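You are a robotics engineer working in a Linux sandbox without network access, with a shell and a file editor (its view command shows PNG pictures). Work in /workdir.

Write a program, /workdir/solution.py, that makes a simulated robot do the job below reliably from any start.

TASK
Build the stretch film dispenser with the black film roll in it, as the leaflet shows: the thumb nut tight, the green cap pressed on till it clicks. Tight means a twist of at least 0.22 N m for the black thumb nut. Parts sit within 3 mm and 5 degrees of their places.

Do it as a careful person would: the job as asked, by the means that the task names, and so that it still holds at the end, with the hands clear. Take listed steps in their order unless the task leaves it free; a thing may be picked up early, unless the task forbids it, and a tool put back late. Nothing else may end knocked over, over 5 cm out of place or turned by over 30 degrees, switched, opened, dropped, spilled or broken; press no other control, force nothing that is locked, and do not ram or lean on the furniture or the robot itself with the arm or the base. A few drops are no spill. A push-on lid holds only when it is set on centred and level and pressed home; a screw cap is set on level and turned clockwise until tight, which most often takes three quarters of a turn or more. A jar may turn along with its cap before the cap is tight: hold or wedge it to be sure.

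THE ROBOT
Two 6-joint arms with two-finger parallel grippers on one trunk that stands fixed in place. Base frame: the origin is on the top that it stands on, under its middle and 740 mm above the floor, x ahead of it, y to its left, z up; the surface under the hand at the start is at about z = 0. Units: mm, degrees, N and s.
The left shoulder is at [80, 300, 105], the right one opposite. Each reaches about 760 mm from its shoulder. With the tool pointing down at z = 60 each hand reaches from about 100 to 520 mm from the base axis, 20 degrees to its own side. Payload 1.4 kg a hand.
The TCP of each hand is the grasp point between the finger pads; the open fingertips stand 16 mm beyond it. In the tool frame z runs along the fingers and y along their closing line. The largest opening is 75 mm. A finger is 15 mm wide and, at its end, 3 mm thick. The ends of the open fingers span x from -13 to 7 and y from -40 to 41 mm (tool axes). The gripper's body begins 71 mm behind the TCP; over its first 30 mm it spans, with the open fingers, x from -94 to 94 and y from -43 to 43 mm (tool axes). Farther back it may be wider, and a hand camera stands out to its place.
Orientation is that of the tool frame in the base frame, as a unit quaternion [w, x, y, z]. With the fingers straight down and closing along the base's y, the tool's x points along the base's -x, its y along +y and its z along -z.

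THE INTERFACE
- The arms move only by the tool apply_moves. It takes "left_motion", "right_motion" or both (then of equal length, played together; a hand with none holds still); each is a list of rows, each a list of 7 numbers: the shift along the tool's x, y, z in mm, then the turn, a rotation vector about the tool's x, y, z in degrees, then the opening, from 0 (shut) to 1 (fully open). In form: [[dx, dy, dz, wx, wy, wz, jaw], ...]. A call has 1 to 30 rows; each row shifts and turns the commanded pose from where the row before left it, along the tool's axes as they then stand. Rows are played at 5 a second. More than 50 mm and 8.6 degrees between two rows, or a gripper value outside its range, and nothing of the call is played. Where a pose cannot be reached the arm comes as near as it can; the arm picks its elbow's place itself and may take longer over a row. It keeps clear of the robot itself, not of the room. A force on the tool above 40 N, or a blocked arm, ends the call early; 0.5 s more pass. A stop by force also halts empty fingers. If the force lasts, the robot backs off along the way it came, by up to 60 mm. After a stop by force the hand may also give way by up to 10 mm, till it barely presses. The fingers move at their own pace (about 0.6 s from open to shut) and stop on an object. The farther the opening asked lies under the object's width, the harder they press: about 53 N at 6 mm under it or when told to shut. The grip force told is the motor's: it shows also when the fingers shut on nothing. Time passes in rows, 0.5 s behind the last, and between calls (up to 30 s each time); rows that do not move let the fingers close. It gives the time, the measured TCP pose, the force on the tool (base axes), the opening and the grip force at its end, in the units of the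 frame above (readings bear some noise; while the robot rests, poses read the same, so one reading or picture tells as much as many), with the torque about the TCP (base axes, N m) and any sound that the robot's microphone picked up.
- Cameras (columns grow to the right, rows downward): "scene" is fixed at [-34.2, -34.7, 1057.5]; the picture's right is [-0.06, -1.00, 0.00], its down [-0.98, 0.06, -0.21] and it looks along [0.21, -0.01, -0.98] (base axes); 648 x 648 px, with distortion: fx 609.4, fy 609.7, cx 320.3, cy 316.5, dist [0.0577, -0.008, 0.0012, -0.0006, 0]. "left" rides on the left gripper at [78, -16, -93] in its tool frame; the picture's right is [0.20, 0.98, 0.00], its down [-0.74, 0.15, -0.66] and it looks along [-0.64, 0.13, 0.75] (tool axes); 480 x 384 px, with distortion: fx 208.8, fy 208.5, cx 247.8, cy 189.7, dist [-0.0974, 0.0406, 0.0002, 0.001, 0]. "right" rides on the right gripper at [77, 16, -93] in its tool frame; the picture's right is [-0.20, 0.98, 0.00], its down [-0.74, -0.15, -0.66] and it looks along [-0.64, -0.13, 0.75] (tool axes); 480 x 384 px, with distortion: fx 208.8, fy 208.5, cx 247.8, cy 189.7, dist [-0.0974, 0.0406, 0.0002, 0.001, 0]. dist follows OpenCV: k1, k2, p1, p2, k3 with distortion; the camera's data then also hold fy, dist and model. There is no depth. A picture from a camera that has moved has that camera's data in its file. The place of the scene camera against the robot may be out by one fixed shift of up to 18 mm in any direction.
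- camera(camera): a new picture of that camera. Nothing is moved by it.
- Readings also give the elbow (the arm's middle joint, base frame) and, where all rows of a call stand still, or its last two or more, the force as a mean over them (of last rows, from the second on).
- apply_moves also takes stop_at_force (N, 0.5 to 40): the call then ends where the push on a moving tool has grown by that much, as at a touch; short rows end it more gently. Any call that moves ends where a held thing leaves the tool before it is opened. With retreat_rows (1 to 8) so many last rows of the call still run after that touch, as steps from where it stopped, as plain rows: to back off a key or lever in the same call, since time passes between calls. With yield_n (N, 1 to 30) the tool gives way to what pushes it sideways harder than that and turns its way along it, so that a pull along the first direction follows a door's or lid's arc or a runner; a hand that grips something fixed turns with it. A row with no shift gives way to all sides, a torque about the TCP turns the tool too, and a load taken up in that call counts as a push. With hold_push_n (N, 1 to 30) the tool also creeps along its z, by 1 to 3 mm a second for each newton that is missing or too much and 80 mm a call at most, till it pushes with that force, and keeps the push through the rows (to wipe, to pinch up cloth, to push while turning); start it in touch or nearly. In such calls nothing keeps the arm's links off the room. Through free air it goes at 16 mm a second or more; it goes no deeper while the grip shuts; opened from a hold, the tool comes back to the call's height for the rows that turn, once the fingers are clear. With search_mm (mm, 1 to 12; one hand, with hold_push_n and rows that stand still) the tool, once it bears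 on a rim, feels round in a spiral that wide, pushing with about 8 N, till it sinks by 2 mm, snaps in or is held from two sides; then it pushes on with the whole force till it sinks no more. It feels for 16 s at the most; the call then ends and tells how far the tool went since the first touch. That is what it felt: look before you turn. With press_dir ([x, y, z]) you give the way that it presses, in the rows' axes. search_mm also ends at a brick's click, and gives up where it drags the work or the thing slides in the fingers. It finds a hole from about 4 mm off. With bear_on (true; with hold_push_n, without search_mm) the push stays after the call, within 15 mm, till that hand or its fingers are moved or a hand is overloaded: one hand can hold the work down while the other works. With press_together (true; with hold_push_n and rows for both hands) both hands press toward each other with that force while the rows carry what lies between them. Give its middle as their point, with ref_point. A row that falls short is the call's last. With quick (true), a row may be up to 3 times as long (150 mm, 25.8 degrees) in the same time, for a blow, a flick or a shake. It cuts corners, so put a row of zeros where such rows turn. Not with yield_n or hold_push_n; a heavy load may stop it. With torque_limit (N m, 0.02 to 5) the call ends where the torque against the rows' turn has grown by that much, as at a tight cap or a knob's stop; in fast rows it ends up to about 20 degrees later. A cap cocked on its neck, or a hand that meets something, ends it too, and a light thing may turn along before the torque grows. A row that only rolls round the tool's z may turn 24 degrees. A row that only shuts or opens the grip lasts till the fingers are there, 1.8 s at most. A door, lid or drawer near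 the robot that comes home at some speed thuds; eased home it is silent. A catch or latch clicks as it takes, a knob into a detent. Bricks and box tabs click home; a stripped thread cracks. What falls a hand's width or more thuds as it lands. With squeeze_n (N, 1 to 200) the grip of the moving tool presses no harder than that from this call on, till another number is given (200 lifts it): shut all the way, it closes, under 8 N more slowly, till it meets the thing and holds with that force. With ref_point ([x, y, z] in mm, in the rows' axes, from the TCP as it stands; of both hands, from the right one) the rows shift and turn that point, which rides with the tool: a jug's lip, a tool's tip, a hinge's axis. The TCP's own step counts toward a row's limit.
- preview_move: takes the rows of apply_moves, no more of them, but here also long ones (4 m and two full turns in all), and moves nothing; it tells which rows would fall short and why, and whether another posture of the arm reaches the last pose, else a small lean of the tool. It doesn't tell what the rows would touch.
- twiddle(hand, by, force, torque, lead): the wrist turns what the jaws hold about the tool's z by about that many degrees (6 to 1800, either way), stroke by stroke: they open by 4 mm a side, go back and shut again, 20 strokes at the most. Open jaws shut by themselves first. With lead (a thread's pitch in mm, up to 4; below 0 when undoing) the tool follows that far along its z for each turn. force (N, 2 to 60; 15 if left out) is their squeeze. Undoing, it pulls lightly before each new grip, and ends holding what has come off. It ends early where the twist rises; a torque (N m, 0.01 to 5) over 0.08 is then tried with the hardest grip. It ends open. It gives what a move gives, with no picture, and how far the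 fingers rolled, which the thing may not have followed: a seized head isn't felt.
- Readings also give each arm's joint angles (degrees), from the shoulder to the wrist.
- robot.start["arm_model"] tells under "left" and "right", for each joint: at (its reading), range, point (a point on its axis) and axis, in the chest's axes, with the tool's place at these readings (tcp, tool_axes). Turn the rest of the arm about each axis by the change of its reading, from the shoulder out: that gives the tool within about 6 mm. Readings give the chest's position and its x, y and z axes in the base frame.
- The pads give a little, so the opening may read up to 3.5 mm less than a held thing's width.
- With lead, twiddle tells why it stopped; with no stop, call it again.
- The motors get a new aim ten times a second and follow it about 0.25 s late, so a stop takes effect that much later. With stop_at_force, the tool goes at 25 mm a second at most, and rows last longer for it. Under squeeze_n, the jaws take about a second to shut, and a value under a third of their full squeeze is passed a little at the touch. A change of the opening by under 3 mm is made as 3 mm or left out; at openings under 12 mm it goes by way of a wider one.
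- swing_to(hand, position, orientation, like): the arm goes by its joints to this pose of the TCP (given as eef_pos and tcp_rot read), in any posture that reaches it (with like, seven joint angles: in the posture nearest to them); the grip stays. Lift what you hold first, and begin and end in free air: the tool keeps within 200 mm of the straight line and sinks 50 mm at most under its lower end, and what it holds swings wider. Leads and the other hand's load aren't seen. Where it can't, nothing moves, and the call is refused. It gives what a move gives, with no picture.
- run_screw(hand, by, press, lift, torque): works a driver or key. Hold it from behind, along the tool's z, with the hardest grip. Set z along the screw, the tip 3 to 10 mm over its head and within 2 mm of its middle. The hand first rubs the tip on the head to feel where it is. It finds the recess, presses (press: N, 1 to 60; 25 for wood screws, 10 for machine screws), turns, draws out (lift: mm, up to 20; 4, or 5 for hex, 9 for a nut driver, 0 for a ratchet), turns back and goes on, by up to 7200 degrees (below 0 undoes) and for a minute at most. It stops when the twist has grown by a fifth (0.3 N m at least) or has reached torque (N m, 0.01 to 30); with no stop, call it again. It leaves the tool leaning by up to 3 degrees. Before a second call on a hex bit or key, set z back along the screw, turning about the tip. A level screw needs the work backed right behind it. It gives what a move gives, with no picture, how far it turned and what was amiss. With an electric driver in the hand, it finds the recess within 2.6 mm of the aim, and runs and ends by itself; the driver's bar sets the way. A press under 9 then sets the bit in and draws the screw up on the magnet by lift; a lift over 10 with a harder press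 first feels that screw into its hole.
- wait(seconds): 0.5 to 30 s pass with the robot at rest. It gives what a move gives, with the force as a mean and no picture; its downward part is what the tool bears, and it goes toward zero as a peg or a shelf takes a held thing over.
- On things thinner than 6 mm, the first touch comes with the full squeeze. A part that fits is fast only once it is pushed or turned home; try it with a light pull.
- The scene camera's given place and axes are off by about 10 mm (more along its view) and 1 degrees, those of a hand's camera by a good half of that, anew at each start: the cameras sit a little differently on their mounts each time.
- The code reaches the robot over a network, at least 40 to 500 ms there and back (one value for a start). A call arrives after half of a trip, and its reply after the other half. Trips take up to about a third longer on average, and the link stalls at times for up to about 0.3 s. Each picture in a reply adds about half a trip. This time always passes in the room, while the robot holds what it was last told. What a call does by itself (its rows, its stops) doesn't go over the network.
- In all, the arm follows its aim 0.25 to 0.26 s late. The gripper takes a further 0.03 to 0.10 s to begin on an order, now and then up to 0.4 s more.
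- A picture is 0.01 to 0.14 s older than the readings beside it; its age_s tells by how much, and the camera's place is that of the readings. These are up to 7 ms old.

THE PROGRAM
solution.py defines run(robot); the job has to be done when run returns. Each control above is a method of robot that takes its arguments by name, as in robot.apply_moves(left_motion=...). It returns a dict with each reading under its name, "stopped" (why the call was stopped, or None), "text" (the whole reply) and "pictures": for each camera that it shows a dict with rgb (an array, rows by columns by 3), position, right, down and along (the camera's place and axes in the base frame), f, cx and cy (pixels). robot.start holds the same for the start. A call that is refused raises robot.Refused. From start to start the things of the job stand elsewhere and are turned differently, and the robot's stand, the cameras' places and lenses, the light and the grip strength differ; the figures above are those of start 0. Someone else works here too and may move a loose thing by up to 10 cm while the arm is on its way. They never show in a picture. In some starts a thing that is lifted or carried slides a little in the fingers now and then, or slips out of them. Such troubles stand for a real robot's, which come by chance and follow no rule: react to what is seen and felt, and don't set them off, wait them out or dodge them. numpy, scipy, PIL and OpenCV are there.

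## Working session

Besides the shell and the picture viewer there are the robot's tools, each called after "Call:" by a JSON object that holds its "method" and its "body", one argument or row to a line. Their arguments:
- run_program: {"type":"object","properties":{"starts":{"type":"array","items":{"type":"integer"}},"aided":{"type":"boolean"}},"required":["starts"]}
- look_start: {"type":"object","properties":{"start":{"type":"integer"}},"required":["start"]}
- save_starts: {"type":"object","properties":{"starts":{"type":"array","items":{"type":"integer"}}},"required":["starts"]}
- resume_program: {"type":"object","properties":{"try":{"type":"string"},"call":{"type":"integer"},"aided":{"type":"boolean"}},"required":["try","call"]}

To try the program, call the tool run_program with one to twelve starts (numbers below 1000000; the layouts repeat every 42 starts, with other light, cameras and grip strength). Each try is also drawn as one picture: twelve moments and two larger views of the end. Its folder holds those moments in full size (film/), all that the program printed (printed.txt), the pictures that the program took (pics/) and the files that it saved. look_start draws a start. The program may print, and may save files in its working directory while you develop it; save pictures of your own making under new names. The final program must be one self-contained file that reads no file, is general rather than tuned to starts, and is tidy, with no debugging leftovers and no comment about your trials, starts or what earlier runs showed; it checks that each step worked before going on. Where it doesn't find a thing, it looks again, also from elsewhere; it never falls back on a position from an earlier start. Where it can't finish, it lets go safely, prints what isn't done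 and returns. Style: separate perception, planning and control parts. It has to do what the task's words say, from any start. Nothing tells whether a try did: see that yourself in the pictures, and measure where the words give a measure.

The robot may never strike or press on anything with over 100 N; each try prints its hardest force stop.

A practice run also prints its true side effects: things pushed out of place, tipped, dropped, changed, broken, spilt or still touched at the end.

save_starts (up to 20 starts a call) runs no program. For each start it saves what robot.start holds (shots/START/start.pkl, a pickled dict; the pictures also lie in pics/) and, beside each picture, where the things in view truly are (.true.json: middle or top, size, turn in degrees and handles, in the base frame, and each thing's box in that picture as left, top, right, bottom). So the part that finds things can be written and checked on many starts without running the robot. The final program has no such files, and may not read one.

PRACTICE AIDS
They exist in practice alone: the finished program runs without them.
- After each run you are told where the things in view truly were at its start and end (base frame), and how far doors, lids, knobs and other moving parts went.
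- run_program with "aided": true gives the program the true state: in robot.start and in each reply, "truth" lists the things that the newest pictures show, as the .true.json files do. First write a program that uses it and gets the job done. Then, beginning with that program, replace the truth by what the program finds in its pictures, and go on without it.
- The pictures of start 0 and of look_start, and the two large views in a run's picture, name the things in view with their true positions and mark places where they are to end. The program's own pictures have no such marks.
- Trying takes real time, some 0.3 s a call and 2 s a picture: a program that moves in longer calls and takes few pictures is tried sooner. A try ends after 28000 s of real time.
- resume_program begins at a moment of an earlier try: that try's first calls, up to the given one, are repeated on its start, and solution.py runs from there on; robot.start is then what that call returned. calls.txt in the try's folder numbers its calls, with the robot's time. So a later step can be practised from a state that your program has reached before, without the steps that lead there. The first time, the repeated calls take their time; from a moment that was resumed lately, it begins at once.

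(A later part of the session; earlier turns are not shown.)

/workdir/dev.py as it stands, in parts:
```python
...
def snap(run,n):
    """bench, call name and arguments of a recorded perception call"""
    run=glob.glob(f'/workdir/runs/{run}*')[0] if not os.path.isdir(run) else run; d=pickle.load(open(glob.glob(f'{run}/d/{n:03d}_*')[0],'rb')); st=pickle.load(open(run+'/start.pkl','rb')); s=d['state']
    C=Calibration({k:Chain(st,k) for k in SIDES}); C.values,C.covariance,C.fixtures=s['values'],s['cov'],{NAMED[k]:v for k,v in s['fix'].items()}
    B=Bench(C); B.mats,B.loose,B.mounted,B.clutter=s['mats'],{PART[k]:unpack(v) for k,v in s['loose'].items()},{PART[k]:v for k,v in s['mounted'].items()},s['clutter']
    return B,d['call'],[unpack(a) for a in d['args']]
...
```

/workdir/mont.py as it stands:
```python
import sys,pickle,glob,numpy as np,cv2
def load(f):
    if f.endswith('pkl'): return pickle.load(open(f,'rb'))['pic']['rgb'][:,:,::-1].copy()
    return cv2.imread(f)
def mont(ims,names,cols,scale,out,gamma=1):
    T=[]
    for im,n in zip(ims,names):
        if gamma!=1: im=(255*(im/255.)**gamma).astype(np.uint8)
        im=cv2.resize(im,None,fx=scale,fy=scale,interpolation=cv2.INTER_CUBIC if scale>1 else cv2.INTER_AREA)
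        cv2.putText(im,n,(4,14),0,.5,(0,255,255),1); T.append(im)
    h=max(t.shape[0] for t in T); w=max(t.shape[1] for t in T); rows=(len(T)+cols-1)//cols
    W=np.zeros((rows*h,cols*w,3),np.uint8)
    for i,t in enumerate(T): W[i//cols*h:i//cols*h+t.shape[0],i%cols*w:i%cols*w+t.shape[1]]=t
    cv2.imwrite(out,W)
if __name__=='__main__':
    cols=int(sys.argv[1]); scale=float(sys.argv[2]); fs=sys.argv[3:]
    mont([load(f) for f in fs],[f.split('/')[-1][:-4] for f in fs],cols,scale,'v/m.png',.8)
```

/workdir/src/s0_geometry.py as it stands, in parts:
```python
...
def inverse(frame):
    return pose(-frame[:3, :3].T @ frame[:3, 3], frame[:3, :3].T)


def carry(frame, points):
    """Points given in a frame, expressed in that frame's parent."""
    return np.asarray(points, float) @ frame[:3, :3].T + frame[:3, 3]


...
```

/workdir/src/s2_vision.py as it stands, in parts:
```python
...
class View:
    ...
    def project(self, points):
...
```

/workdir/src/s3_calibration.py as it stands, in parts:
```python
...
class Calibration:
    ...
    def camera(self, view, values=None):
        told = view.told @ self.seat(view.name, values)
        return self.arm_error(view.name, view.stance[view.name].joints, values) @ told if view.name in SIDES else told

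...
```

Call:
{"method": "run_program", "body": {
  "starts": [87,119,66,67,69,70,71,72,73,74,76,78],
  "aided": true
}}

```text
start 87: the program ran to its end; ended at 1013 s after 643 calls; force stops 0; side effects: none; picture: runs/052_start87/film.png
truly, at the start (base frame, mm): cork brake disc middle [317.0, 259.0, 5.0], turned -52.0 degrees; yellow core plug middle [129.0, 116.0, 14.0], turned -8.0 degrees; black film roll middle [461.0, 161.0, 53.0], turned -67.0 degrees; red core plug middle [456.0, -15.0, 18.0], turned 126.0 degrees; white guide roller middle [388.0, -195.0, 69.0], turned -90.0 degrees; bridge bar middle [330.0, -148.0, 23.0], turned -90.0 degrees; brass collar middle [252.0, -278.0, 6.0], turned 23.0 degrees; black thumb nut middle [442.0, -278.0, 10.0], turned 37.0 degrees; green end cap middle [486.0, -120.0, 9.0], turned 162.0 degrees; amber shade middle [395.0, 340.0, 43.0], turned 90.0 degrees; amber shade middle [445.0, 420.0, 43.0], turned 90.0 degrees; amber shade middle [345.0, 420.0, 43.0], turned 90.0 degrees; silver knob middle [280.0, 350.0, 9.0], turned 90.0 degrees; silver knob middle [260.0, 420.0, 9.0], turned 90.0 degrees; brass sleeve middle [435.0, 535.0, 15.0], turned 90.0 degrees; dispenser base middle [305.0, 65.0, 98.0], turned -90.0 degrees
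truly, at the end (base frame, mm): cork brake disc middle [306.0, 108.0, 23.0], turned -107.0 degrees; yellow core plug middle [306.0, 108.0, 42.0], turned -17.0 degrees; black film roll middle [306.0, 108.0, 90.0], turned -92.0 degrees; red core plug middle [305.0, 108.0, 143.0], turned 157.0 degrees; white guide roller middle [305.0, 23.0, 99.0], turned -54.0 degrees; bridge bar middle [305.0, 66.0, 166.0], turned -91.0 degrees; brass collar middle [305.0, 108.0, 177.0], turned 115.0 degrees; black thumb nut middle [305.0, 108.0, 193.0], turned 57.0 degrees; green end cap middle [305.0, 23.0, 180.0], turned -178.0 degrees; amber shade middle [345.0, 420.0, 43.0], turned 90.0 degrees; amber shade middle [395.0, 340.0, 43.0], turned 90.0 degrees; silver knob middle [280.0, 350.0, 9.0], turned 90.0 degrees; silver knob middle [260.0, 420.0, 9.0], turned 90.0 degrees; amber shade middle [445.0, 420.0, 43.0], turned 90.0 degrees; blue plug middle [367.0, -545.0, 7.0], turned -90.0 degrees; table lamp base middle [310.0, 620.0, 41.0], turned -90.0 degrees
The dispenser is built.
real 1257 cpu 189 robot 1013

start 119: the program ran to its end; ended at 1263 s after 865 calls; force stops 0; side effects: none; picture: runs/052_start119/film.png
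truly, at the start (base frame, mm): cork brake disc middle [488.0, 33.0, 5.0], turned -156.0 degrees; yellow core plug middle [431.0, 175.0, 14.0], turned 78.0 degrees; black film roll middle [289.0, 198.0, 53.0], turned 72.0 degrees; red core plug middle [443.0, -81.0, 18.0], turned -64.0 degrees; white guide roller middle [388.0, -245.0, 69.0], turned -90.0 degrees; bridge bar middle [322.0, -196.0, 23.0], turned -86.0 degrees; brass collar middle [426.0, -297.0, 6.0], turned 179.0 degrees; black thumb nut middle [171.0, -280.0, 10.0], turned -95.0 degrees; green end cap middle [213.0, -21.0, 9.0], turned -172.0 degrees; amber shade middle [395.0, 290.0, 43.0], turned 90.0 degrees; amber shade middle [445.0, 370.0, 43.0], turned 90.0 degrees; amber shade middle [345.0, 370.0, 43.0], turned 90.0 degrees; silver knob middle [280.0, 300.0, 9.0], turned 90.0 degrees; brass sleeve middle [435.0, 485.0, 15.0], turned 90.0 degrees; brass sleeve middle [435.0, 570.0, 15.0], turned 90.0 degrees; table lamp base middle [310.0, 570.0, 41.0], turned -90.0 degrees
truly, at the end (base frame, mm): cork brake disc middle [305.0, 57.0, 23.0], turned 162.0 degrees; yellow core plug middle [305.0, 58.0, 42.0], turned -38.0 degrees; black film roll middle [306.0, 58.0, 90.0], turned 47.0 degrees; red core plug middle [305.0, 58.0, 143.0], turned -35.0 degrees; white guide roller middle [305.0, -27.0, 99.0], turned -56.0 degrees; bridge bar middle [305.0, 15.0, 166.0], turned -90.0 degrees; brass collar middle [305.0, 58.0, 177.0], turned -103.0 degrees; black thumb nut middle [305.0, 57.0, 193.0], turned 5.0 degrees; green end cap middle [305.0, -28.0, 180.0], turned -130.0 degrees; amber shade middle [345.0, 370.0, 43.0], turned 90.0 degrees; silver knob middle [260.0, 370.0, 9.0],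 turned 90.0 degrees; silver knob middle [280.0, 300.0, 9.0], turned 90.0 degrees; amber shade middle [395.0, 290.0, 43.0], turned 90.0 degrees; amber shade middle [445.0, 370.0, 43.0], turned 90.0 degrees; table lamp base middle [310.0, 570.0, 41.0], turned -90.0 degrees; blue plug middle [367.0, -595.0, 7.0], turned -90.0 degrees
Setback: something holds the left hand up
The dispenser is built.
real 1468 cpu 246 robot 1263

start 66: the program ran to its end; ended at 1116 s after 695 calls; force stops 0; side effects: none; picture: runs/052_start66/film.png
truly, at the start (base frame, mm): cork brake disc middle [237.0, 203.0, 5.0], turned -41.0 degrees; yellow core plug middle [170.0, -34.0, 14.0], turned 79.0 degrees; black film roll middle [486.0, 38.0, 53.0], turned -25.0 degrees; red core plug middle [331.0, 176.0, 18.0], turned -29.0 degrees; white guide roller middle [388.0, -245.0, 69.0], turned -90.0 degrees; bridge bar middle [330.0, -200.0, 23.0], turned -90.0 degrees; brass collar middle [270.0, -293.0, 6.0], turned 8.0 degrees; black thumb nut middle [97.0, -147.0, 10.0], turned 93.0 degrees; green end cap middle [399.0, -49.0, 9.0], turned -97.0 degrees; amber shade middle [395.0, 290.0, 43.0], turned 90.0 degrees; amber shade middle [345.0, 370.0, 43.0], turned 90.0 degrees; amber shade middle [445.0, 370.0, 43.0], turned 90.0 degrees; silver knob middle [280.0, 300.0, 9.0], turned 90.0 degrees; silver knob middle [260.0, 370.0, 9.0], turned 90.0 degrees; brass sleeve middle [435.0, 485.0, 15.0], turned 90.0 degrees; brass sleeve middle [435.0, 570.0, 15.0], turned 90.0 degrees
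truly, at the end (base frame, mm): cork brake disc middle [305.0, 57.0, 23.0], turned -22.0 degrees; yellow core plug middle [306.0, 57.0, 42.0], turned 114.0 degrees; black film roll middle [306.0, 57.0, 90.0], turned -35.0 degrees; red core plug middle [305.0, 57.0, 143.0], turned -55.0 degrees; white guide roller middle [305.0, -28.0, 99.0], turned -56.0 degrees; bridge bar middle [305.0, 16.0, 166.0], turned -91.0 degrees; brass collar middle [305.0, 58.0, 177.0], turned -32.0 degrees; black thumb nut middle [305.0, 57.0, 193.0], turned 104.0 degrees; green end cap middle [305.0, -28.0, 180.0], turned -149.0 degrees; amber shade middle [345.0, 370.0, 43.0], turned 90.0 degrees; silver knob middle [260.0, 370.0, 9.0], turned 90.0 degrees; silver knob middle [280.0, 300.0, 9.0], turned 90.0 degrees; amber shade middle [395.0, 290.0, 43.0], turned 90.0 degrees; amber shade middle [445.0, 370.0, 43.0], turned 90.0 degrees; table lamp base middle [310.0, 570.0, 41.0], turned -90.0 degrees; brass sleeve middle [435.0, 485.0, 15.0], turned 90.0 degrees
The dispenser is built.
real 1422 cpu 245 robot 1116

start 67: the program ran to its end; ended at 879 s after 487 calls; force stops 0; side effects: none; picture: runs/052_start67/film.png
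truly, at the start (base frame, mm): cork brake disc middle [143.0, 124.0, 5.0], turned 5.0 degrees; yellow core plug middle [426.0, 207.0, 14.0], turned -96.0 degrees; black film roll middle [422.0, -101.0, 53.0], turned 81.0 degrees; red core plug middle [388.0, 99.0, 18.0], turned 178.0 degrees; white guide roller middle [338.0, -245.0, 69.0], turned -90.0 degrees; bridge bar middle [280.0, -198.0, 23.0], turned -85.0 degrees; brass collar middle [90.0, -40.0, 6.0], turned -45.0 degrees; black thumb nut middle [134.0, 47.0, 10.0], turned -39.0 degrees; green end cap middle [363.0, 39.0, 9.0], turned 80.0 degrees; amber shade middle [345.0, 290.0, 43.0], turned 90.0 degrees; amber shade middle [395.0, 370.0, 43.0], turned 90.0 degrees; amber shade middle [295.0, 370.0, 43.0], turned 90.0 degrees; silver knob middle [230.0, 300.0, 9.0], turned 90.0 degrees; brass sleeve middle [385.0, 485.0, 15.0], turned 90.0 degrees; spares carton middle [620.0, -425.0, 55.0], turned 93.0 degrees; paper tape roll middle [660.0, -280.0, 24.0], turned 130.0 degrees
truly, at the end (base frame, mm): cork brake disc middle [255.0, 57.0, 23.0], turned -25.0 degrees; yellow core plug middle [255.0, 58.0, 42.0], turned 168.0 degrees; black film roll middle [255.0, 58.0, 90.0], turned 111.0 degrees; red core plug middle [255.0, 58.0, 143.0], turned 156.0 degrees; white guide roller middle [255.0, -27.0, 99.0], turned -55.0 degrees; bridge bar middle [255.0, 15.0, 166.0], turned -90.0 degrees; brass collar middle [38.0, 30.0, 6.0], turned -47.0 degrees; black thumb nut middle [134.0, 47.0, 10.0], turned -39.0 degrees; green end cap middle [363.0, 39.0, 9.0], turned 80.0 degrees; amber shade middle [295.0, 370.0, 43.0], turned 90.0 degrees; amber shade middle [345.0, 290.0, 43.0], turned 90.0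 degrees; amber shade middle [395.0, 370.0, 43.0], turned 90.0 degrees; silver knob middle [210.0, 370.0, 9.0], turned 90.0 degrees; silver knob middle [230.0, 300.0, 9.0], turned 90.0 degrees; brass sleeve middle [385.0, 485.0, 15.0], turned 90.0 degrees; table lamp base middle [260.0, 570.0, 41.0], turned -90.0 degrees
Setback: no way to take the brass collar
Setback: no way to take the brass collar
Setback: no way to take the brass collar
Not done: brass collar, black thumb nut, green end cap
real 1120 cpu 188 robot 857

start 69: the program ran to its end; ended at 1023 s after 679 calls; force stops 0; side effects: none; picture: runs/052_start69/film.png
truly, at the start (base frame, mm): cork brake disc middle [170.0, 195.0, 5.0], turned -175.0 degrees; yellow core plug middle [262.0, 189.0, 14.0], turned -124.0 degrees; black film roll middle [481.0, 120.0, 53.0], turned -14.0 degrees; red core plug middle [111.0, 73.0, 18.0], turned -43.0 degrees; white guide roller middle [388.0, -245.0, 69.0], turned -90.0 degrees; bridge bar middle [333.0, -197.0, 23.0], turned -89.0 degrees; brass collar middle [335.0, -309.0, 6.0], turned 40.0 degrees; black thumb nut middle [162.0, -57.0, 10.0], turned -148.0 degrees; green end cap middle [474.0, -143.0, 9.0], turned 102.0 degrees; amber shade middle [395.0, 290.0, 43.0], turned 90.0 degrees; amber shade middle [445.0, 370.0, 43.0], turned 90.0 degrees; amber shade middle [345.0, 370.0, 43.0], turned 90.0 degrees; silver knob middle [280.0, 300.0, 9.0], turned 90.0 degrees; silver knob middle [260.0, 370.0, 9.0], turned 90.0 degrees; brass sleeve middle [435.0, 485.0, 15.0], turned 90.0 degrees; brass sleeve middle [435.0, 570.0, 15.0], turned 90.0 degrees
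truly, at the end (base frame, mm): cork brake disc middle [305.0, 58.0, 23.0], turned 141.0 degrees; yellow core plug middle [305.0, 57.0, 42.0], turned -145.0 degrees; black film roll middle [306.0, 57.0, 90.0], turned -24.0 degrees; red core plug middle [305.0, 58.0, 143.0], turned -24.0 degrees; white guide roller middle [305.0, -27.0, 99.0], turned -54.0 degrees; bridge bar middle [305.0, 15.0, 166.0], turned -90.0 degrees; brass collar middle [305.0, 57.0, 177.0], turned 99.0 degrees; black thumb nut middle [305.0, 58.0, 193.0], turned -168.0 degrees; green end cap middle [305.0, -27.0, 180.0], turned 151.0 degrees; amber shade middle [345.0, 370.0, 43.0], turned 90.0 degrees; silver knob middle [260.0, 370.0, 9.0], turned 90.0 degrees; silver knob middle [280.0, 300.0, 9.0], turned 90.0 degrees; amber shade middle [395.0, 290.0, 43.0], turned 90.0 degrees; amber shade middle [445.0, 370.0, 43.0], turned 90.0 degrees; table lamp base middle [310.0, 570.0, 41.0], turned -90.0 degrees; brass sleeve middle [435.0, 485.0, 15.0], turned 90.0 degrees
The dispenser is built.
real 1311 cpu 200 robot 1023

start 70: the program ran to its end; ended at 1490 s after 814 calls; force stops 0; side effects: none; picture: runs/052_start70/film.png
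truly, at the start (base frame, mm): cork brake disc middle [224.0, 200.0, 5.0], turned -33.0 degrees; yellow core plug middle [356.0, 194.0, 14.0], turned -107.0 degrees; black film roll middle [420.0, -62.0, 53.0], turned 124.0 degrees; red core plug middle [482.0, 180.0, 18.0], turned -33.0 degrees; white guide roller middle [388.0, -245.0, 69.0], turned -90.0 degrees; bridge bar middle [330.0, -200.0, 23.0], turned -90.0 degrees; brass collar middle [133.0, 86.0, 6.0], turned -20.0 degrees; black thumb nut middle [121.0, -36.0, 10.0], turned 43.0 degrees; green end cap middle [548.0, -228.0, 9.0], turned -133.0 degrees; amber shade middle [395.0, 290.0, 43.0], turned 90.0 degrees; amber shade middle [445.0, 370.0, 43.0], turned 90.0 degrees; amber shade middle [345.0, 370.0, 43.0], turned 90.0 degrees; silver knob middle [280.0, 300.0, 9.0], turned 90.0 degrees; silver knob middle [260.0, 370.0, 9.0], turned 90.0 degrees; brass sleeve middle [435.0, 485.0, 15.0], turned 90.0 degrees; brass sleeve middle [435.0, 570.0, 15.0], turned 90.0 degrees
truly, at the end (base frame, mm): cork brake disc middle [305.0, 58.0, 23.0], turned -88.0 degrees; yellow core plug middle [305.0, 58.0, 42.0], turned 166.0 degrees; black film roll middle [305.0, 58.0, 90.0], turned -172.0 degrees; red core plug middle [306.0, 57.0, 143.0], turned -148.0 degrees; white guide roller middle [305.0, -28.0, 99.0], turned -66.0 degrees; bridge bar middle [305.0, 15.0, 166.0], turned -91.0 degrees; brass collar middle [305.0, 58.0, 177.0], turned -37.0 degrees; black thumb nut middle [305.0, 57.0, 193.0], turned 56.0 degrees; green end cap middle [305.0, -28.0, 180.0], turned -157.0 degrees; amber shade middle [345.0, 370.0, 43.0], turned 90.0 degrees; silver knob middle [260.0, 370.0, 9.0], turned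 90.0 degrees; silver knob middle [280.0, 300.0, 9.0], turned 90.0 degrees; amber shade middle [395.0, 290.0, 43.0], turned 90.0 degrees; amber shade middle [445.0, 370.0, 43.0], turned 90.0 degrees; table lamp base middle [310.0, 570.0, 41.0], turned -90.0 degrees; brass sleeve middle [435.0, 485.0, 15.0], turned 90.0 degrees
Setback: something holds the right hand up
The dispenser is built.
real 1497 cpu 240 robot 1490

start 71: the program ran to its end; ended at 1207 s after 696 calls; force stops 0; side effects: none; picture: runs/052_start71/film.png
truly, at the start (base frame, mm): cork brake disc middle [128.0, 108.0, 5.0], turned -3.0 degrees; yellow core plug middle [309.0, 177.0, 14.0], turned -115.0 degrees; black film roll middle [432.0, 212.0, 53.0], turned -91.0 degrees; red core plug middle [424.0, 49.0, 18.0], turned -104.0 degrees; white guide roller middle [388.0, -245.0, 69.0], turned -90.0 degrees; bridge bar middle [331.0, -193.0, 23.0], turned -93.0 degrees; brass collar middle [364.0, -372.0, 6.0], turned 118.0 degrees; black thumb nut middle [474.0, -57.0, 10.0], turned 98.0 degrees; green end cap middle [146.0, -199.0, 9.0], turned -17.0 degrees; amber shade middle [395.0, 290.0, 43.0], turned 90.0 degrees; amber shade middle [445.0, 370.0, 43.0], turned 90.0 degrees; amber shade middle [345.0, 370.0, 43.0], turned 90.0 degrees; silver knob middle [280.0, 300.0, 9.0], turned 90.0 degrees; silver knob middle [260.0, 370.0, 9.0], turned 90.0 degrees; brass sleeve middle [435.0, 485.0, 15.0], turned 90.0 degrees; brass sleeve middle [435.0, 570.0, 15.0], turned 90.0 degrees
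truly, at the end (base frame, mm): cork brake disc middle [305.0, 58.0, 23.0], turned -42.0 degrees; yellow core plug middle [306.0, 57.0, 42.0], turned -130.0 degrees; black film roll middle [305.0, 57.0, 90.0], turned -175.0 degrees; red core plug middle [305.0, 57.0, 143.0], turned -24.0 degrees; white guide roller middle [305.0, -28.0, 99.0], turned -55.0 degrees; bridge bar middle [305.0, 15.0, 166.0], turned -90.0 degrees; brass collar middle [305.0, 57.0, 177.0], turned -177.0 degrees; black thumb nut middle [305.0, 58.0, 193.0], turned 85.0 degrees; green end cap middle [305.0, -27.0, 180.0], turned 54.0 degrees; amber shade middle [345.0, 370.0, 43.0], turned 90.0 degrees; silver knob middle [260.0, 370.0, 9.0], turned 90.0 degrees; silver knob middle [280.0, 300.0, 9.0], turned 90.0 degrees; amber shade middle [395.0, 290.0, 43.0], turned 90.0 degrees; amber shade middle [445.0, 370.0, 43.0], turned 90.0 degrees; table lamp base middle [310.0, 570.0, 41.0], turned -90.0 degrees; blue plug middle [367.0, -595.0, 7.0], turned -90.0 degrees
The dispenser is built.
real 1378 cpu 203 robot 1207

start 72: the program ran to its end; ended at 1083 s after 704 calls; force stops 0; side effects: none; picture: runs/052_start72/film.png
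truly, at the start (base frame, mm): cork brake disc middle [162.0, 79.0, 5.0], turned 152.0 degrees; yellow core plug middle [356.0, 201.0, 14.0], turned 88.0 degrees; black film roll middle [450.0, -43.0, 53.0], turned 87.0 degrees; red core plug middle [148.0, -80.0, 18.0], turned -1.0 degrees; white guide roller middle [388.0, -245.0, 69.0], turned -90.0 degrees; bridge bar middle [330.0, -200.0, 23.0], turned -90.0 degrees; brass collar middle [484.0, -167.0, 6.0], turned 169.0 degrees; black thumb nut middle [180.0, -155.0, 10.0], turned -35.0 degrees; green end cap middle [484.0, 114.0, 9.0], turned -133.0 degrees; amber shade middle [395.0, 290.0, 43.0], turned 90.0 degrees; amber shade middle [345.0, 370.0, 43.0], turned 90.0 degrees; amber shade middle [445.0, 370.0, 43.0], turned 90.0 degrees; silver knob middle [280.0, 300.0, 9.0], turned 90.0 degrees; silver knob middle [260.0, 370.0, 9.0], turned 90.0 degrees; brass sleeve middle [435.0, 485.0, 15.0], turned 90.0 degrees; brass sleeve middle [435.0, 570.0, 15.0], turned 90.0 degrees
truly, at the end (base frame, mm): cork brake disc middle [305.0, 58.0, 23.0], turned 140.0 degrees; yellow core plug middle [305.0, 58.0, 42.0], turned -10.0 degrees; black film roll middle [306.0, 58.0, 90.0], turned 127.0 degrees; red core plug middle [305.0, 58.0, 143.0], turned 38.0 degrees; white guide roller middle [305.0, -27.0, 99.0], turned -54.0 degrees; bridge bar middle [305.0, 15.0, 166.0], turned -90.0 degrees; brass collar middle [305.0, 58.0, 177.0], turned -154.0 degrees; black thumb nut middle [305.0, 58.0, 193.0], turned -39.0 degrees; green end cap middle [305.0, -27.0, 180.0], turned -154.0 degrees; amber shade middle [345.0, 370.0, 43.0], turned 90.0 degrees; silver knob middle [260.0, 370.0, 9.0], turned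 90.0 degrees; silver knob middle [280.0, 300.0, 9.0], turned 90.0 degrees; amber shade middle [395.0, 290.0, 43.0], turned 90.0 degrees; amber shade middle [445.0, 370.0, 43.0], turned 90.0 degrees; table lamp base middle [310.0, 570.0, 41.0], turned -90.0 degrees; brass sleeve middle [435.0, 485.0, 15.0], turned 90.0 degrees
The dispenser is built.
real 1337 cpu 211 robot 1083

start 73: the program ran to its end; ended at 1033 s after 703 calls; force stops 0; side effects: none; picture: runs/052_start73/film.png
truly, at the start (base frame, mm): cork brake disc middle [408.0, 62.0, 5.0], turned 65.0 degrees; yellow core plug middle [436.0, -110.0, 14.0], turned -78.0 degrees; black film roll middle [289.0, 112.0, 53.0], turned 155.0 degrees; red core plug middle [117.0, -142.0, 18.0], turned 169.0 degrees; white guide roller middle [388.0, -345.0, 69.0], turned -90.0 degrees; bridge bar middle [332.0, -295.0, 23.0], turned -91.0 degrees; brass collar middle [461.0, -198.0, 6.0], turned -55.0 degrees; black thumb nut middle [271.0, -437.0, 10.0], turned -70.0 degrees; amber shade middle [445.0, 270.0, 43.0], turned 90.0 degrees; amber shade middle [345.0, 270.0, 43.0], turned 90.0 degrees; amber shade middle [395.0, 190.0, 43.0], turned 90.0 degrees; brass sleeve middle [435.0, 385.0, 15.0], turned 90.0 degrees; dispenser base middle [305.0, -85.0, 98.0], turned -90.0 degrees; brass sleeve middle [435.0, 470.0, 15.0], turned 90.0 degrees; table lamp base middle [310.0, 470.0, 41.0], turned -90.0 degrees; brass sleeve middle [435.0, 555.0, 15.0], turned 90.0 degrees
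truly, at the end (base frame, mm): cork brake disc middle [306.0, -43.0, 23.0], turned -4.0 degrees; yellow core plug middle [305.0, -43.0, 42.0], turned -74.0 degrees; black film roll middle [305.0, -44.0, 90.0], turned 140.0 degrees; red core plug middle [305.0, -43.0, 143.0], turned -151.0 degrees; white guide roller middle [306.0, -127.0, 99.0], turned -34.0 degrees; bridge bar middle [305.0, -84.0, 166.0], turned -90.0 degrees; brass collar middle [306.0, -42.0, 177.0], turned -19.0 degrees; black thumb nut middle [305.0, -43.0, 193.0], turned -31.0 degrees; green end cap middle [305.0, -128.0, 180.0], turned 149.0 degrees; amber shade middle [345.0, 270.0, 43.0], turned 90.0 degrees; table lamp base middle [310.0, 470.0, 41.0], turned -90.0 degrees; silver knob middle [260.0, 270.0, 9.0], turned 90.0 degrees; amber shade middle [445.0, 270.0, 43.0], turned 90.0 degrees; silver knob middle [280.0, 200.0, 9.0], turned 90.0 degrees; amber shade middle [395.0, 190.0, 43.0], turned 90.0 degrees; brass sleeve middle [435.0, 555.0, 15.0], turned 90.0 degrees
The dispenser is built.
real 1315 cpu 199 robot 1033

start 74: the program ran to its end; ended at 1015 s after 676 calls; force stops 0; side effects: none; picture: runs/052_start74/film.png
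truly, at the start (base frame, mm): cork brake disc middle [505.0, 143.0, 5.0], turned 38.0 degrees; yellow core plug middle [418.0, 36.0, 14.0], turned 172.0 degrees; black film roll middle [500.0, 251.0, 53.0], turned -62.0 degrees; red core plug middle [226.0, 275.0, 18.0], turned -2.0 degrees; white guide roller middle [388.0, -145.0, 69.0], turned -90.0 degrees; bridge bar middle [324.0, -91.0, 23.0], turned -91.0 degrees; brass collar middle [108.0, -134.0, 6.0], turned 29.0 degrees; black thumb nut middle [488.0, -58.0, 10.0], turned -122.0 degrees; green end cap middle [121.0, 72.0, 9.0], turned -167.0 degrees; amber shade middle [395.0, 390.0, 43.0], turned 90.0 degrees; silver knob middle [280.0, 400.0, 9.0], turned 90.0 degrees; amber shade middle [445.0, 470.0, 43.0], turned 90.0 degrees; amber shade middle [345.0, 470.0, 43.0], turned 90.0 degrees; dispenser base middle [305.0, 115.0, 98.0], turned -90.0 degrees; blue plug middle [367.0, -495.0, 7.0], turned -90.0 degrees; silver knob middle [260.0, 470.0, 9.0], turned 90.0 degrees
truly, at the end (base frame, mm): cork brake disc middle [305.0, 157.0, 23.0], turned 11.0 degrees; yellow core plug middle [306.0, 158.0, 42.0], turned -127.0 degrees; black film roll middle [306.0, 157.0, 90.0], turned -90.0 degrees; red core plug middle [306.0, 157.0, 143.0], turned 59.0 degrees; white guide roller middle [305.0, 72.0, 99.0], turned -59.0 degrees; bridge bar middle [305.0, 116.0, 166.0], turned -90.0 degrees; brass collar middle [306.0, 158.0, 177.0], turned 84.0 degrees; black thumb nut middle [305.0, 158.0, 193.0], turned -177.0 degrees; green end cap middle [305.0, 73.0, 180.0], turned -145.0 degrees; amber shade middle [395.0, 390.0, 43.0], turned 90.0 degrees; amber shade middle [345.0, 470.0, 43.0], turned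 90.0 degrees; silver knob middle [280.0, 400.0, 9.0], turned 90.0 degrees; silver knob middle [260.0, 470.0, 9.0], turned 90.0 degrees; amber shade middle [445.0, 470.0, 43.0], turned 90.0 degrees; blue plug middle [367.0, -495.0, 7.0], turned -90.0 degrees; dispenser base middle [305.0, 115.0, 98.0], turned -90.0 degrees
The dispenser is built.
real 1265 cpu 186 robot 1015

start 76: the program ran to its end; ended at 1064 s after 724 calls; force stops 0; side effects: none; picture: runs/052_start76/film.png
truly, at the start (base frame, mm): cork brake disc middle [132.0, 165.0, 5.0], turned 43.0 degrees; yellow core plug middle [490.0, 202.0, 14.0], turned 13.0 degrees; black film roll middle [370.0, 273.0, 53.0], turned 35.0 degrees; red core plug middle [445.0, 35.0, 18.0], turned 71.0 degrees; white guide roller middle [388.0, -145.0, 69.0], turned -90.0 degrees; bridge bar middle [338.0, -97.0, 23.0], turned -94.0 degrees; brass collar middle [208.0, 81.0, 6.0], turned 153.0 degrees; black thumb nut middle [192.0, 259.0, 10.0], turned 97.0 degrees; green end cap middle [159.0, -44.0, 9.0], turned -32.0 degrees; amber shade middle [395.0, 390.0, 43.0], turned 90.0 degrees; silver knob middle [280.0, 400.0, 9.0], turned 90.0 degrees; amber shade middle [445.0, 470.0, 43.0], turned 90.0 degrees; amber shade middle [345.0, 470.0, 43.0], turned 90.0 degrees; dispenser base middle [305.0, 115.0, 98.0], turned -90.0 degrees; blue plug middle [367.0, -495.0, 7.0], turned -90.0 degrees; silver knob middle [260.0, 470.0, 9.0], turned 90.0 degrees
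truly, at the end (base frame, mm): cork brake disc middle [305.0, 158.0, 23.0], turned 14.0 degrees; yellow core plug middle [305.0, 158.0, 42.0], turned -16.0 degrees; black film roll middle [305.0, 158.0, 90.0], turned 3.0 degrees; red core plug middle [306.0, 158.0, 143.0], turned 115.0 degrees; white guide roller middle [305.0, 72.0, 99.0], turned -61.0 degrees; bridge bar middle [304.0, 114.0, 166.0], turned -90.0 degrees; brass collar middle [306.0, 158.0, 177.0], turned 152.0 degrees; black thumb nut middle [305.0, 158.0, 193.0], turned 29.0 degrees; green end cap middle [305.0, 73.0, 180.0], turned 3.0 degrees; amber shade middle [345.0, 470.0, 43.0], turned 90.0 degrees; amber shade middle [395.0, 390.0, 43.0], turned 90.0 degrees; silver knob middle [280.0, 400.0, 9.0], turned 90.0 degrees; silver knob middle [260.0, 470.0, 9.0], turned 90.0 degrees; blue plug middle [367.0, -495.0, 7.0], turned -90.0 degrees; amber shade middle [445.0, 470.0, 43.0], turned 90.0 degrees; brass sleeve middle [435.0, 585.0, 15.0], turned 90.0 degrees
The dispenser is built.
real 1336 cpu 200 robot 1064

start 78: the program ran to its end; ended at 1559 s after 838 calls; force stops 0; side effects: none; picture: runs/052_start78/film.png
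truly, at the start (base frame, mm): cork brake disc middle [111.0, 148.0, 5.0], turned -95.0 degrees; yellow core plug middle [418.0, 300.0, 14.0], turned -133.0 degrees; black film roll middle [284.0, 284.0, 53.0], turned -71.0 degrees; red core plug middle [477.0, 74.0, 18.0], turned -3.0 degrees; white guide roller middle [388.0, -145.0, 69.0], turned -90.0 degrees; bridge bar middle [330.0, -100.0, 23.0], turned -90.0 degrees; brass collar middle [416.0, 220.0, 6.0], turned 167.0 degrees; black thumb nut middle [351.0, -236.0, 10.0], turned -134.0 degrees; green end cap middle [506.0, -47.0, 9.0], turned 88.0 degrees; amber shade middle [395.0, 390.0, 43.0], turned 90.0 degrees; silver knob middle [280.0, 400.0, 9.0], turned 90.0 degrees; amber shade middle [445.0, 470.0, 43.0], turned 90.0 degrees; amber shade middle [345.0, 470.0, 43.0], turned 90.0 degrees; blue plug middle [367.0, -495.0, 7.0], turned -90.0 degrees; dispenser base middle [305.0, 115.0, 98.0], turned -90.0 degrees; silver knob middle [260.0, 470.0, 9.0], turned 90.0 degrees
truly, at the end (base frame, mm): cork brake disc middle [305.0, 157.0, 23.0], turned -114.0 degrees; yellow core plug middle [305.0, 158.0, 42.0], turned 106.0 degrees; black film roll middle [306.0, 157.0, 90.0], turned -114.0 degrees; red core plug middle [306.0, 158.0, 143.0], turned -50.0 degrees; white guide roller middle [306.0, 73.0, 99.0], turned -61.0 degrees; bridge bar middle [304.0, 115.0, 166.0], turned -90.0 degrees; brass collar middle [305.0, 158.0, 177.0], turned 178.0 degrees; black thumb nut middle [305.0, 158.0, 193.0], turned -112.0 degrees; green end cap middle [305.0, 73.0, 180.0], turned 120.0 degrees; amber shade middle [345.0, 470.0, 43.0], turned 90.0 degrees; amber shade middle [395.0, 390.0, 43.0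], turned 90.0 degrees; silver knob middle [280.0, 400.0, 9.0], turned 90.0 degrees; silver knob middle [260.0, 470.0, 9.0], turned 90.0 degrees; amber shade middle [445.0, 470.0, 43.0], turned 90.0 degrees; blue plug middle [367.0, -495.0, 7.0], turned -90.0 degrees; brass sleeve middle [435.0, 585.0, 15.0], turned 90.0 degrees
Setback: stopped in row 7 (right hand): the held thing left the tool; the commanded pose is now the measured one
Setback: the black thumb nut is not where it was
The dispenser is built.
real 1562 cpu 282 robot 1559
```

```bash
cd /workdir; ./sm 052 170; ./lg 052_start67 | grep -nE "collar|find_parts" | cut -c1-220
```

```text
== 052_start66 real 1422 cpu 245 robot 1116
== 052_start67 real 1120 cpu 188 robot 857
 418 698 plan_fetch SETBACK no way to take the brass collar
 460 789 plan_fetch SETBACK no way to take the brass collar
 487 857 plan_fetch SETBACK no way to take the brass collar
== 052_start69 real 1311 cpu 200 robot 1023
 363 468 align (1.5, 0) off [0.4 -0.1 0.1] 1s
== 052_start70 real 1497 cpu 240 robot 1490
 309 565 force right [0.9, 3.6, 18.8]
 310 567 force right [2.2, 3.4, 19.5]
 313 569 #45 measure roller NONEtruth [12. -27.] z175.0 tilt14 1.3s
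 314 575 force right [1.7, 1.2, 18.1]
 315 576 force right [1.3, 3.0, 20.4]
 318 582 force right [1.7, 2.2, 18.2]
 398 582 set_down SETBACK no place to set the white guide roller down
== 052_start71 real 1378 cpu 203 robot 1207
== 052_start72 real 1337 cpu 211 robot 1083
== 052_start73 real 1315 cpu 199 robot 1033
== 052_start74 real 1265 cpu 186 robot 1015
== 052_start76 real 1336 cpu 200 robot 1064
 203 273 lag [-0.4 13.7 -3.9]
 672 999 lag [1.8 0.6 -13.1]
== 052_start78 real 1562 cpu 282 robot 1559
 323 546 >> ['right_motion'] ['stopped in row 7 (right hand): the held thing left the tool; the commanded pose is now the measured one']
 424 733 lag [-3.4 -11.7 -6.6]
 495 851 #69 examine nut NONEtruth [105. -411.] z0.0 tilt0 10.3s
 607 1040 align (1.5, 0) off [-0.1 -0.4 -0.9] 2s
 619 1055 align (-1.5, 0) off [-0.2 -0.1 0.7] 2s
== 052_start87 real 1257 cpu 189 robot 1013
== 052_start119 real 1468 cpu 246 robot 1263
 372 514 align (1.5, 0) off [-0.2 -0.3 -1.1] 3s
 401 542 align (-1.5, 0) off [0.1 0.5 0.4] 4s
 501 630 plan_fetch nut right cost 1.5 tilt -12 head -45 gap 58 DETOUR 8s
 568 652 plan_fetch nut right cost 1.7 tilt -24 head -45 gap 58 DETOUR 8s
 822 1160 align SETBACK something holds the left hand up
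2: 27 52 #1 find_parts roll[417. -108.]69 roller[336. -249.]76 red[396. 96.]91 yellow[426. 204.]83 nut[135. 48.]74 cork[144. 126.]87 cap[366. 36.]87 bar[282. -204.]81 collar[90. -39.]70 15.5s
122: 399 669 plan_fetch collar right cost 0.4 tilt 37 head -225 gap 40 2s
123: 403 680 #54 examine collar moved [0.2 3.1 3.] lean 0 sup 0.82 rel [-168.6 -50.3] truth [-165. -55.] z0.0 tilt0 0.5s
124: 404 680 plan_fetch collar right cost 0.4 tilt 37 head -225 gap 40 1s
125: 406 684 #55 examine collar moved [1.7 -1.8 2.] lean 0 sup 0.75 rel [-166.9 -52.1] truth [-165. -55.] z0.0 tilt0 0.4s
126: 411 691 #56 examine collar moved [-74.4 110.8 1.1] lean 89 sup 0.65 rel [-241.4 58.6] truth [-217. 15.] z0.0 tilt0 4.7s
127: 418 698 plan_fetch SETBACK no way to take the brass collar
128: 418 698 reach_for SETBACK no way to take the brass collar
129: 418 698 take SETBACK no way to take the brass collar
131: 454 789 #58 find_parts nut[138. 48.]80 cap[366. 36.]84 collar[342. 279.]37 6.1s
133: 460 789 plan_fetch SETBACK no way to take the brass collar
134: 460 789 reach_for SETBACK no way to take the brass collar
135: 460 789 take SETBACK no way to take the brass collar
137: 482 857 #60 find_parts nut[135. 48.]68 cap[369. 36.]83 collar[417. 504.]33 4.8s
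139: 487 857 plan_fetch SETBACK no way to take the brass collar
140: 487 857 reach_for SETBACK no way to take the brass collar
141: 487 857 take SETBACK no way to take the brass collar
142: 487 857 attempt =========== collar False 65s
```

View /workdir/runs/052_start67/film.png

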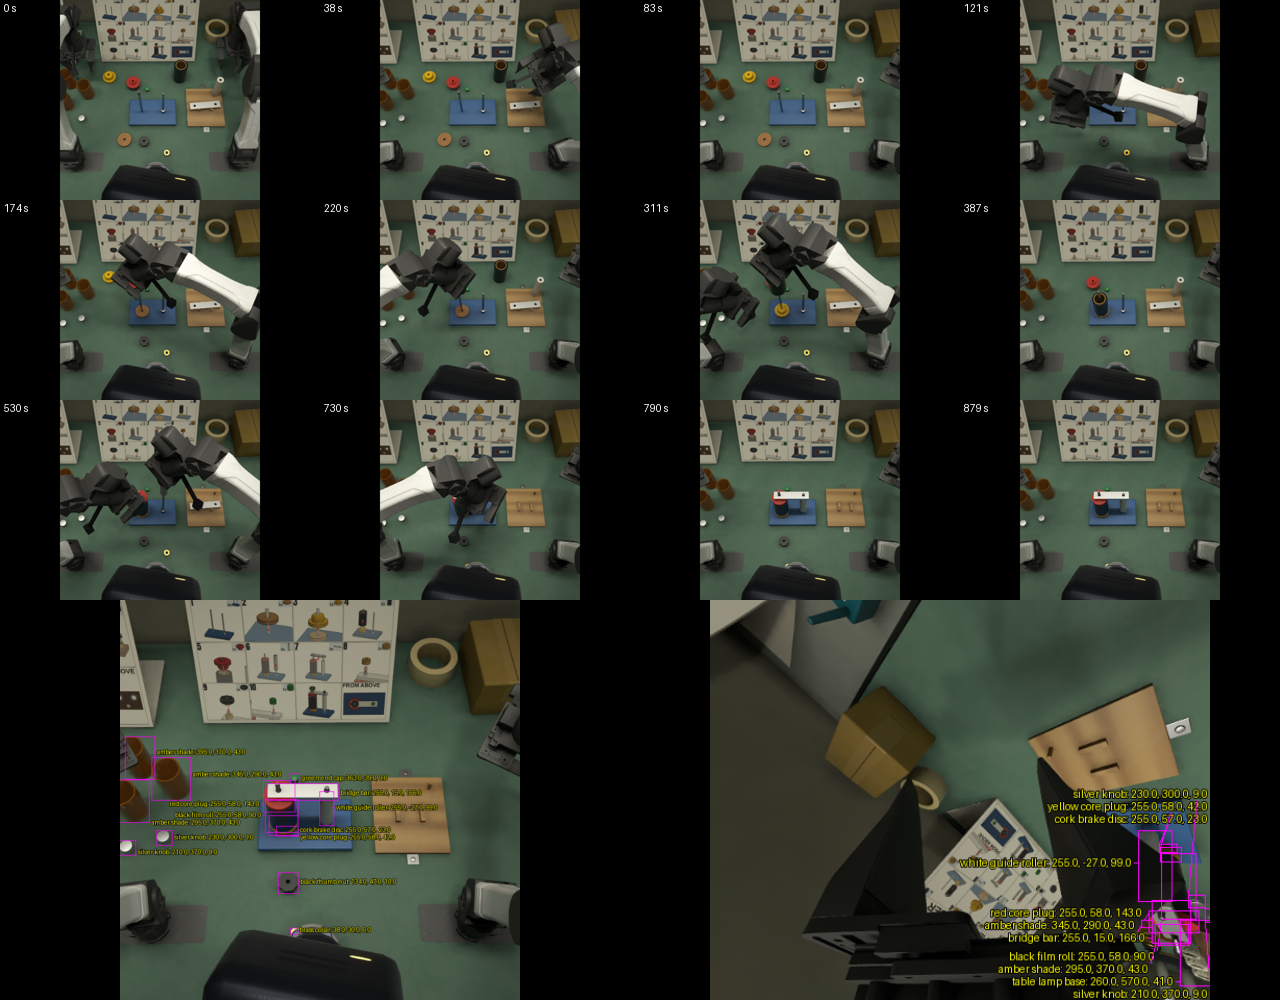

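```bash
cd /workdir; export OMP_NUM_THREADS=1 OPENBLAS_NUM_THREADS=1; cat > c15.py <<'E'
from dev import *
ims=[]
def crop(B,v,p=(38,30,6),s=60,sc=3):
    cam=B.calibration.camera(v); q=carry(inverse(cam),p)
    if q[2]<20: return None
    c=v.project(q)
    if not ((c>0).all() and (c<v.size).all()): return None
    im=cv2.copyMakeBorder((255*(v.rgb[:,:,::-1]/255)**.7).astype(np.uint8),s,s,s,s,cv2.BORDER_CONSTANT); x,y=c.astype(int)
    im=cv2.resize(im[y:y+2*s,x:x+2*s],None,fx=sc,fy=sc,interpolation=cv2.INTER_CUBIC); cv2.putText(im,v.name,(5,15),0,.5,(255,255,255)); return im
B,_,a=snap('052_start67',56); ims.append(crop(B,a[0]))
for n in (58,60):
    B,_,(views,)=snap('052_start67',n); ims+=[crop(B,v) for v in views]
ims=[i for i in ims if i is not None]; print(len(ims))
while len(ims)%4: ims.append(0*ims[0])
cv2.imwrite('v/m.png',np.vstack([np.hstack(ims[i:i+4]) for i in range(0,len(ims),4)]))
E
python3 c15.py
```

```text
7
```

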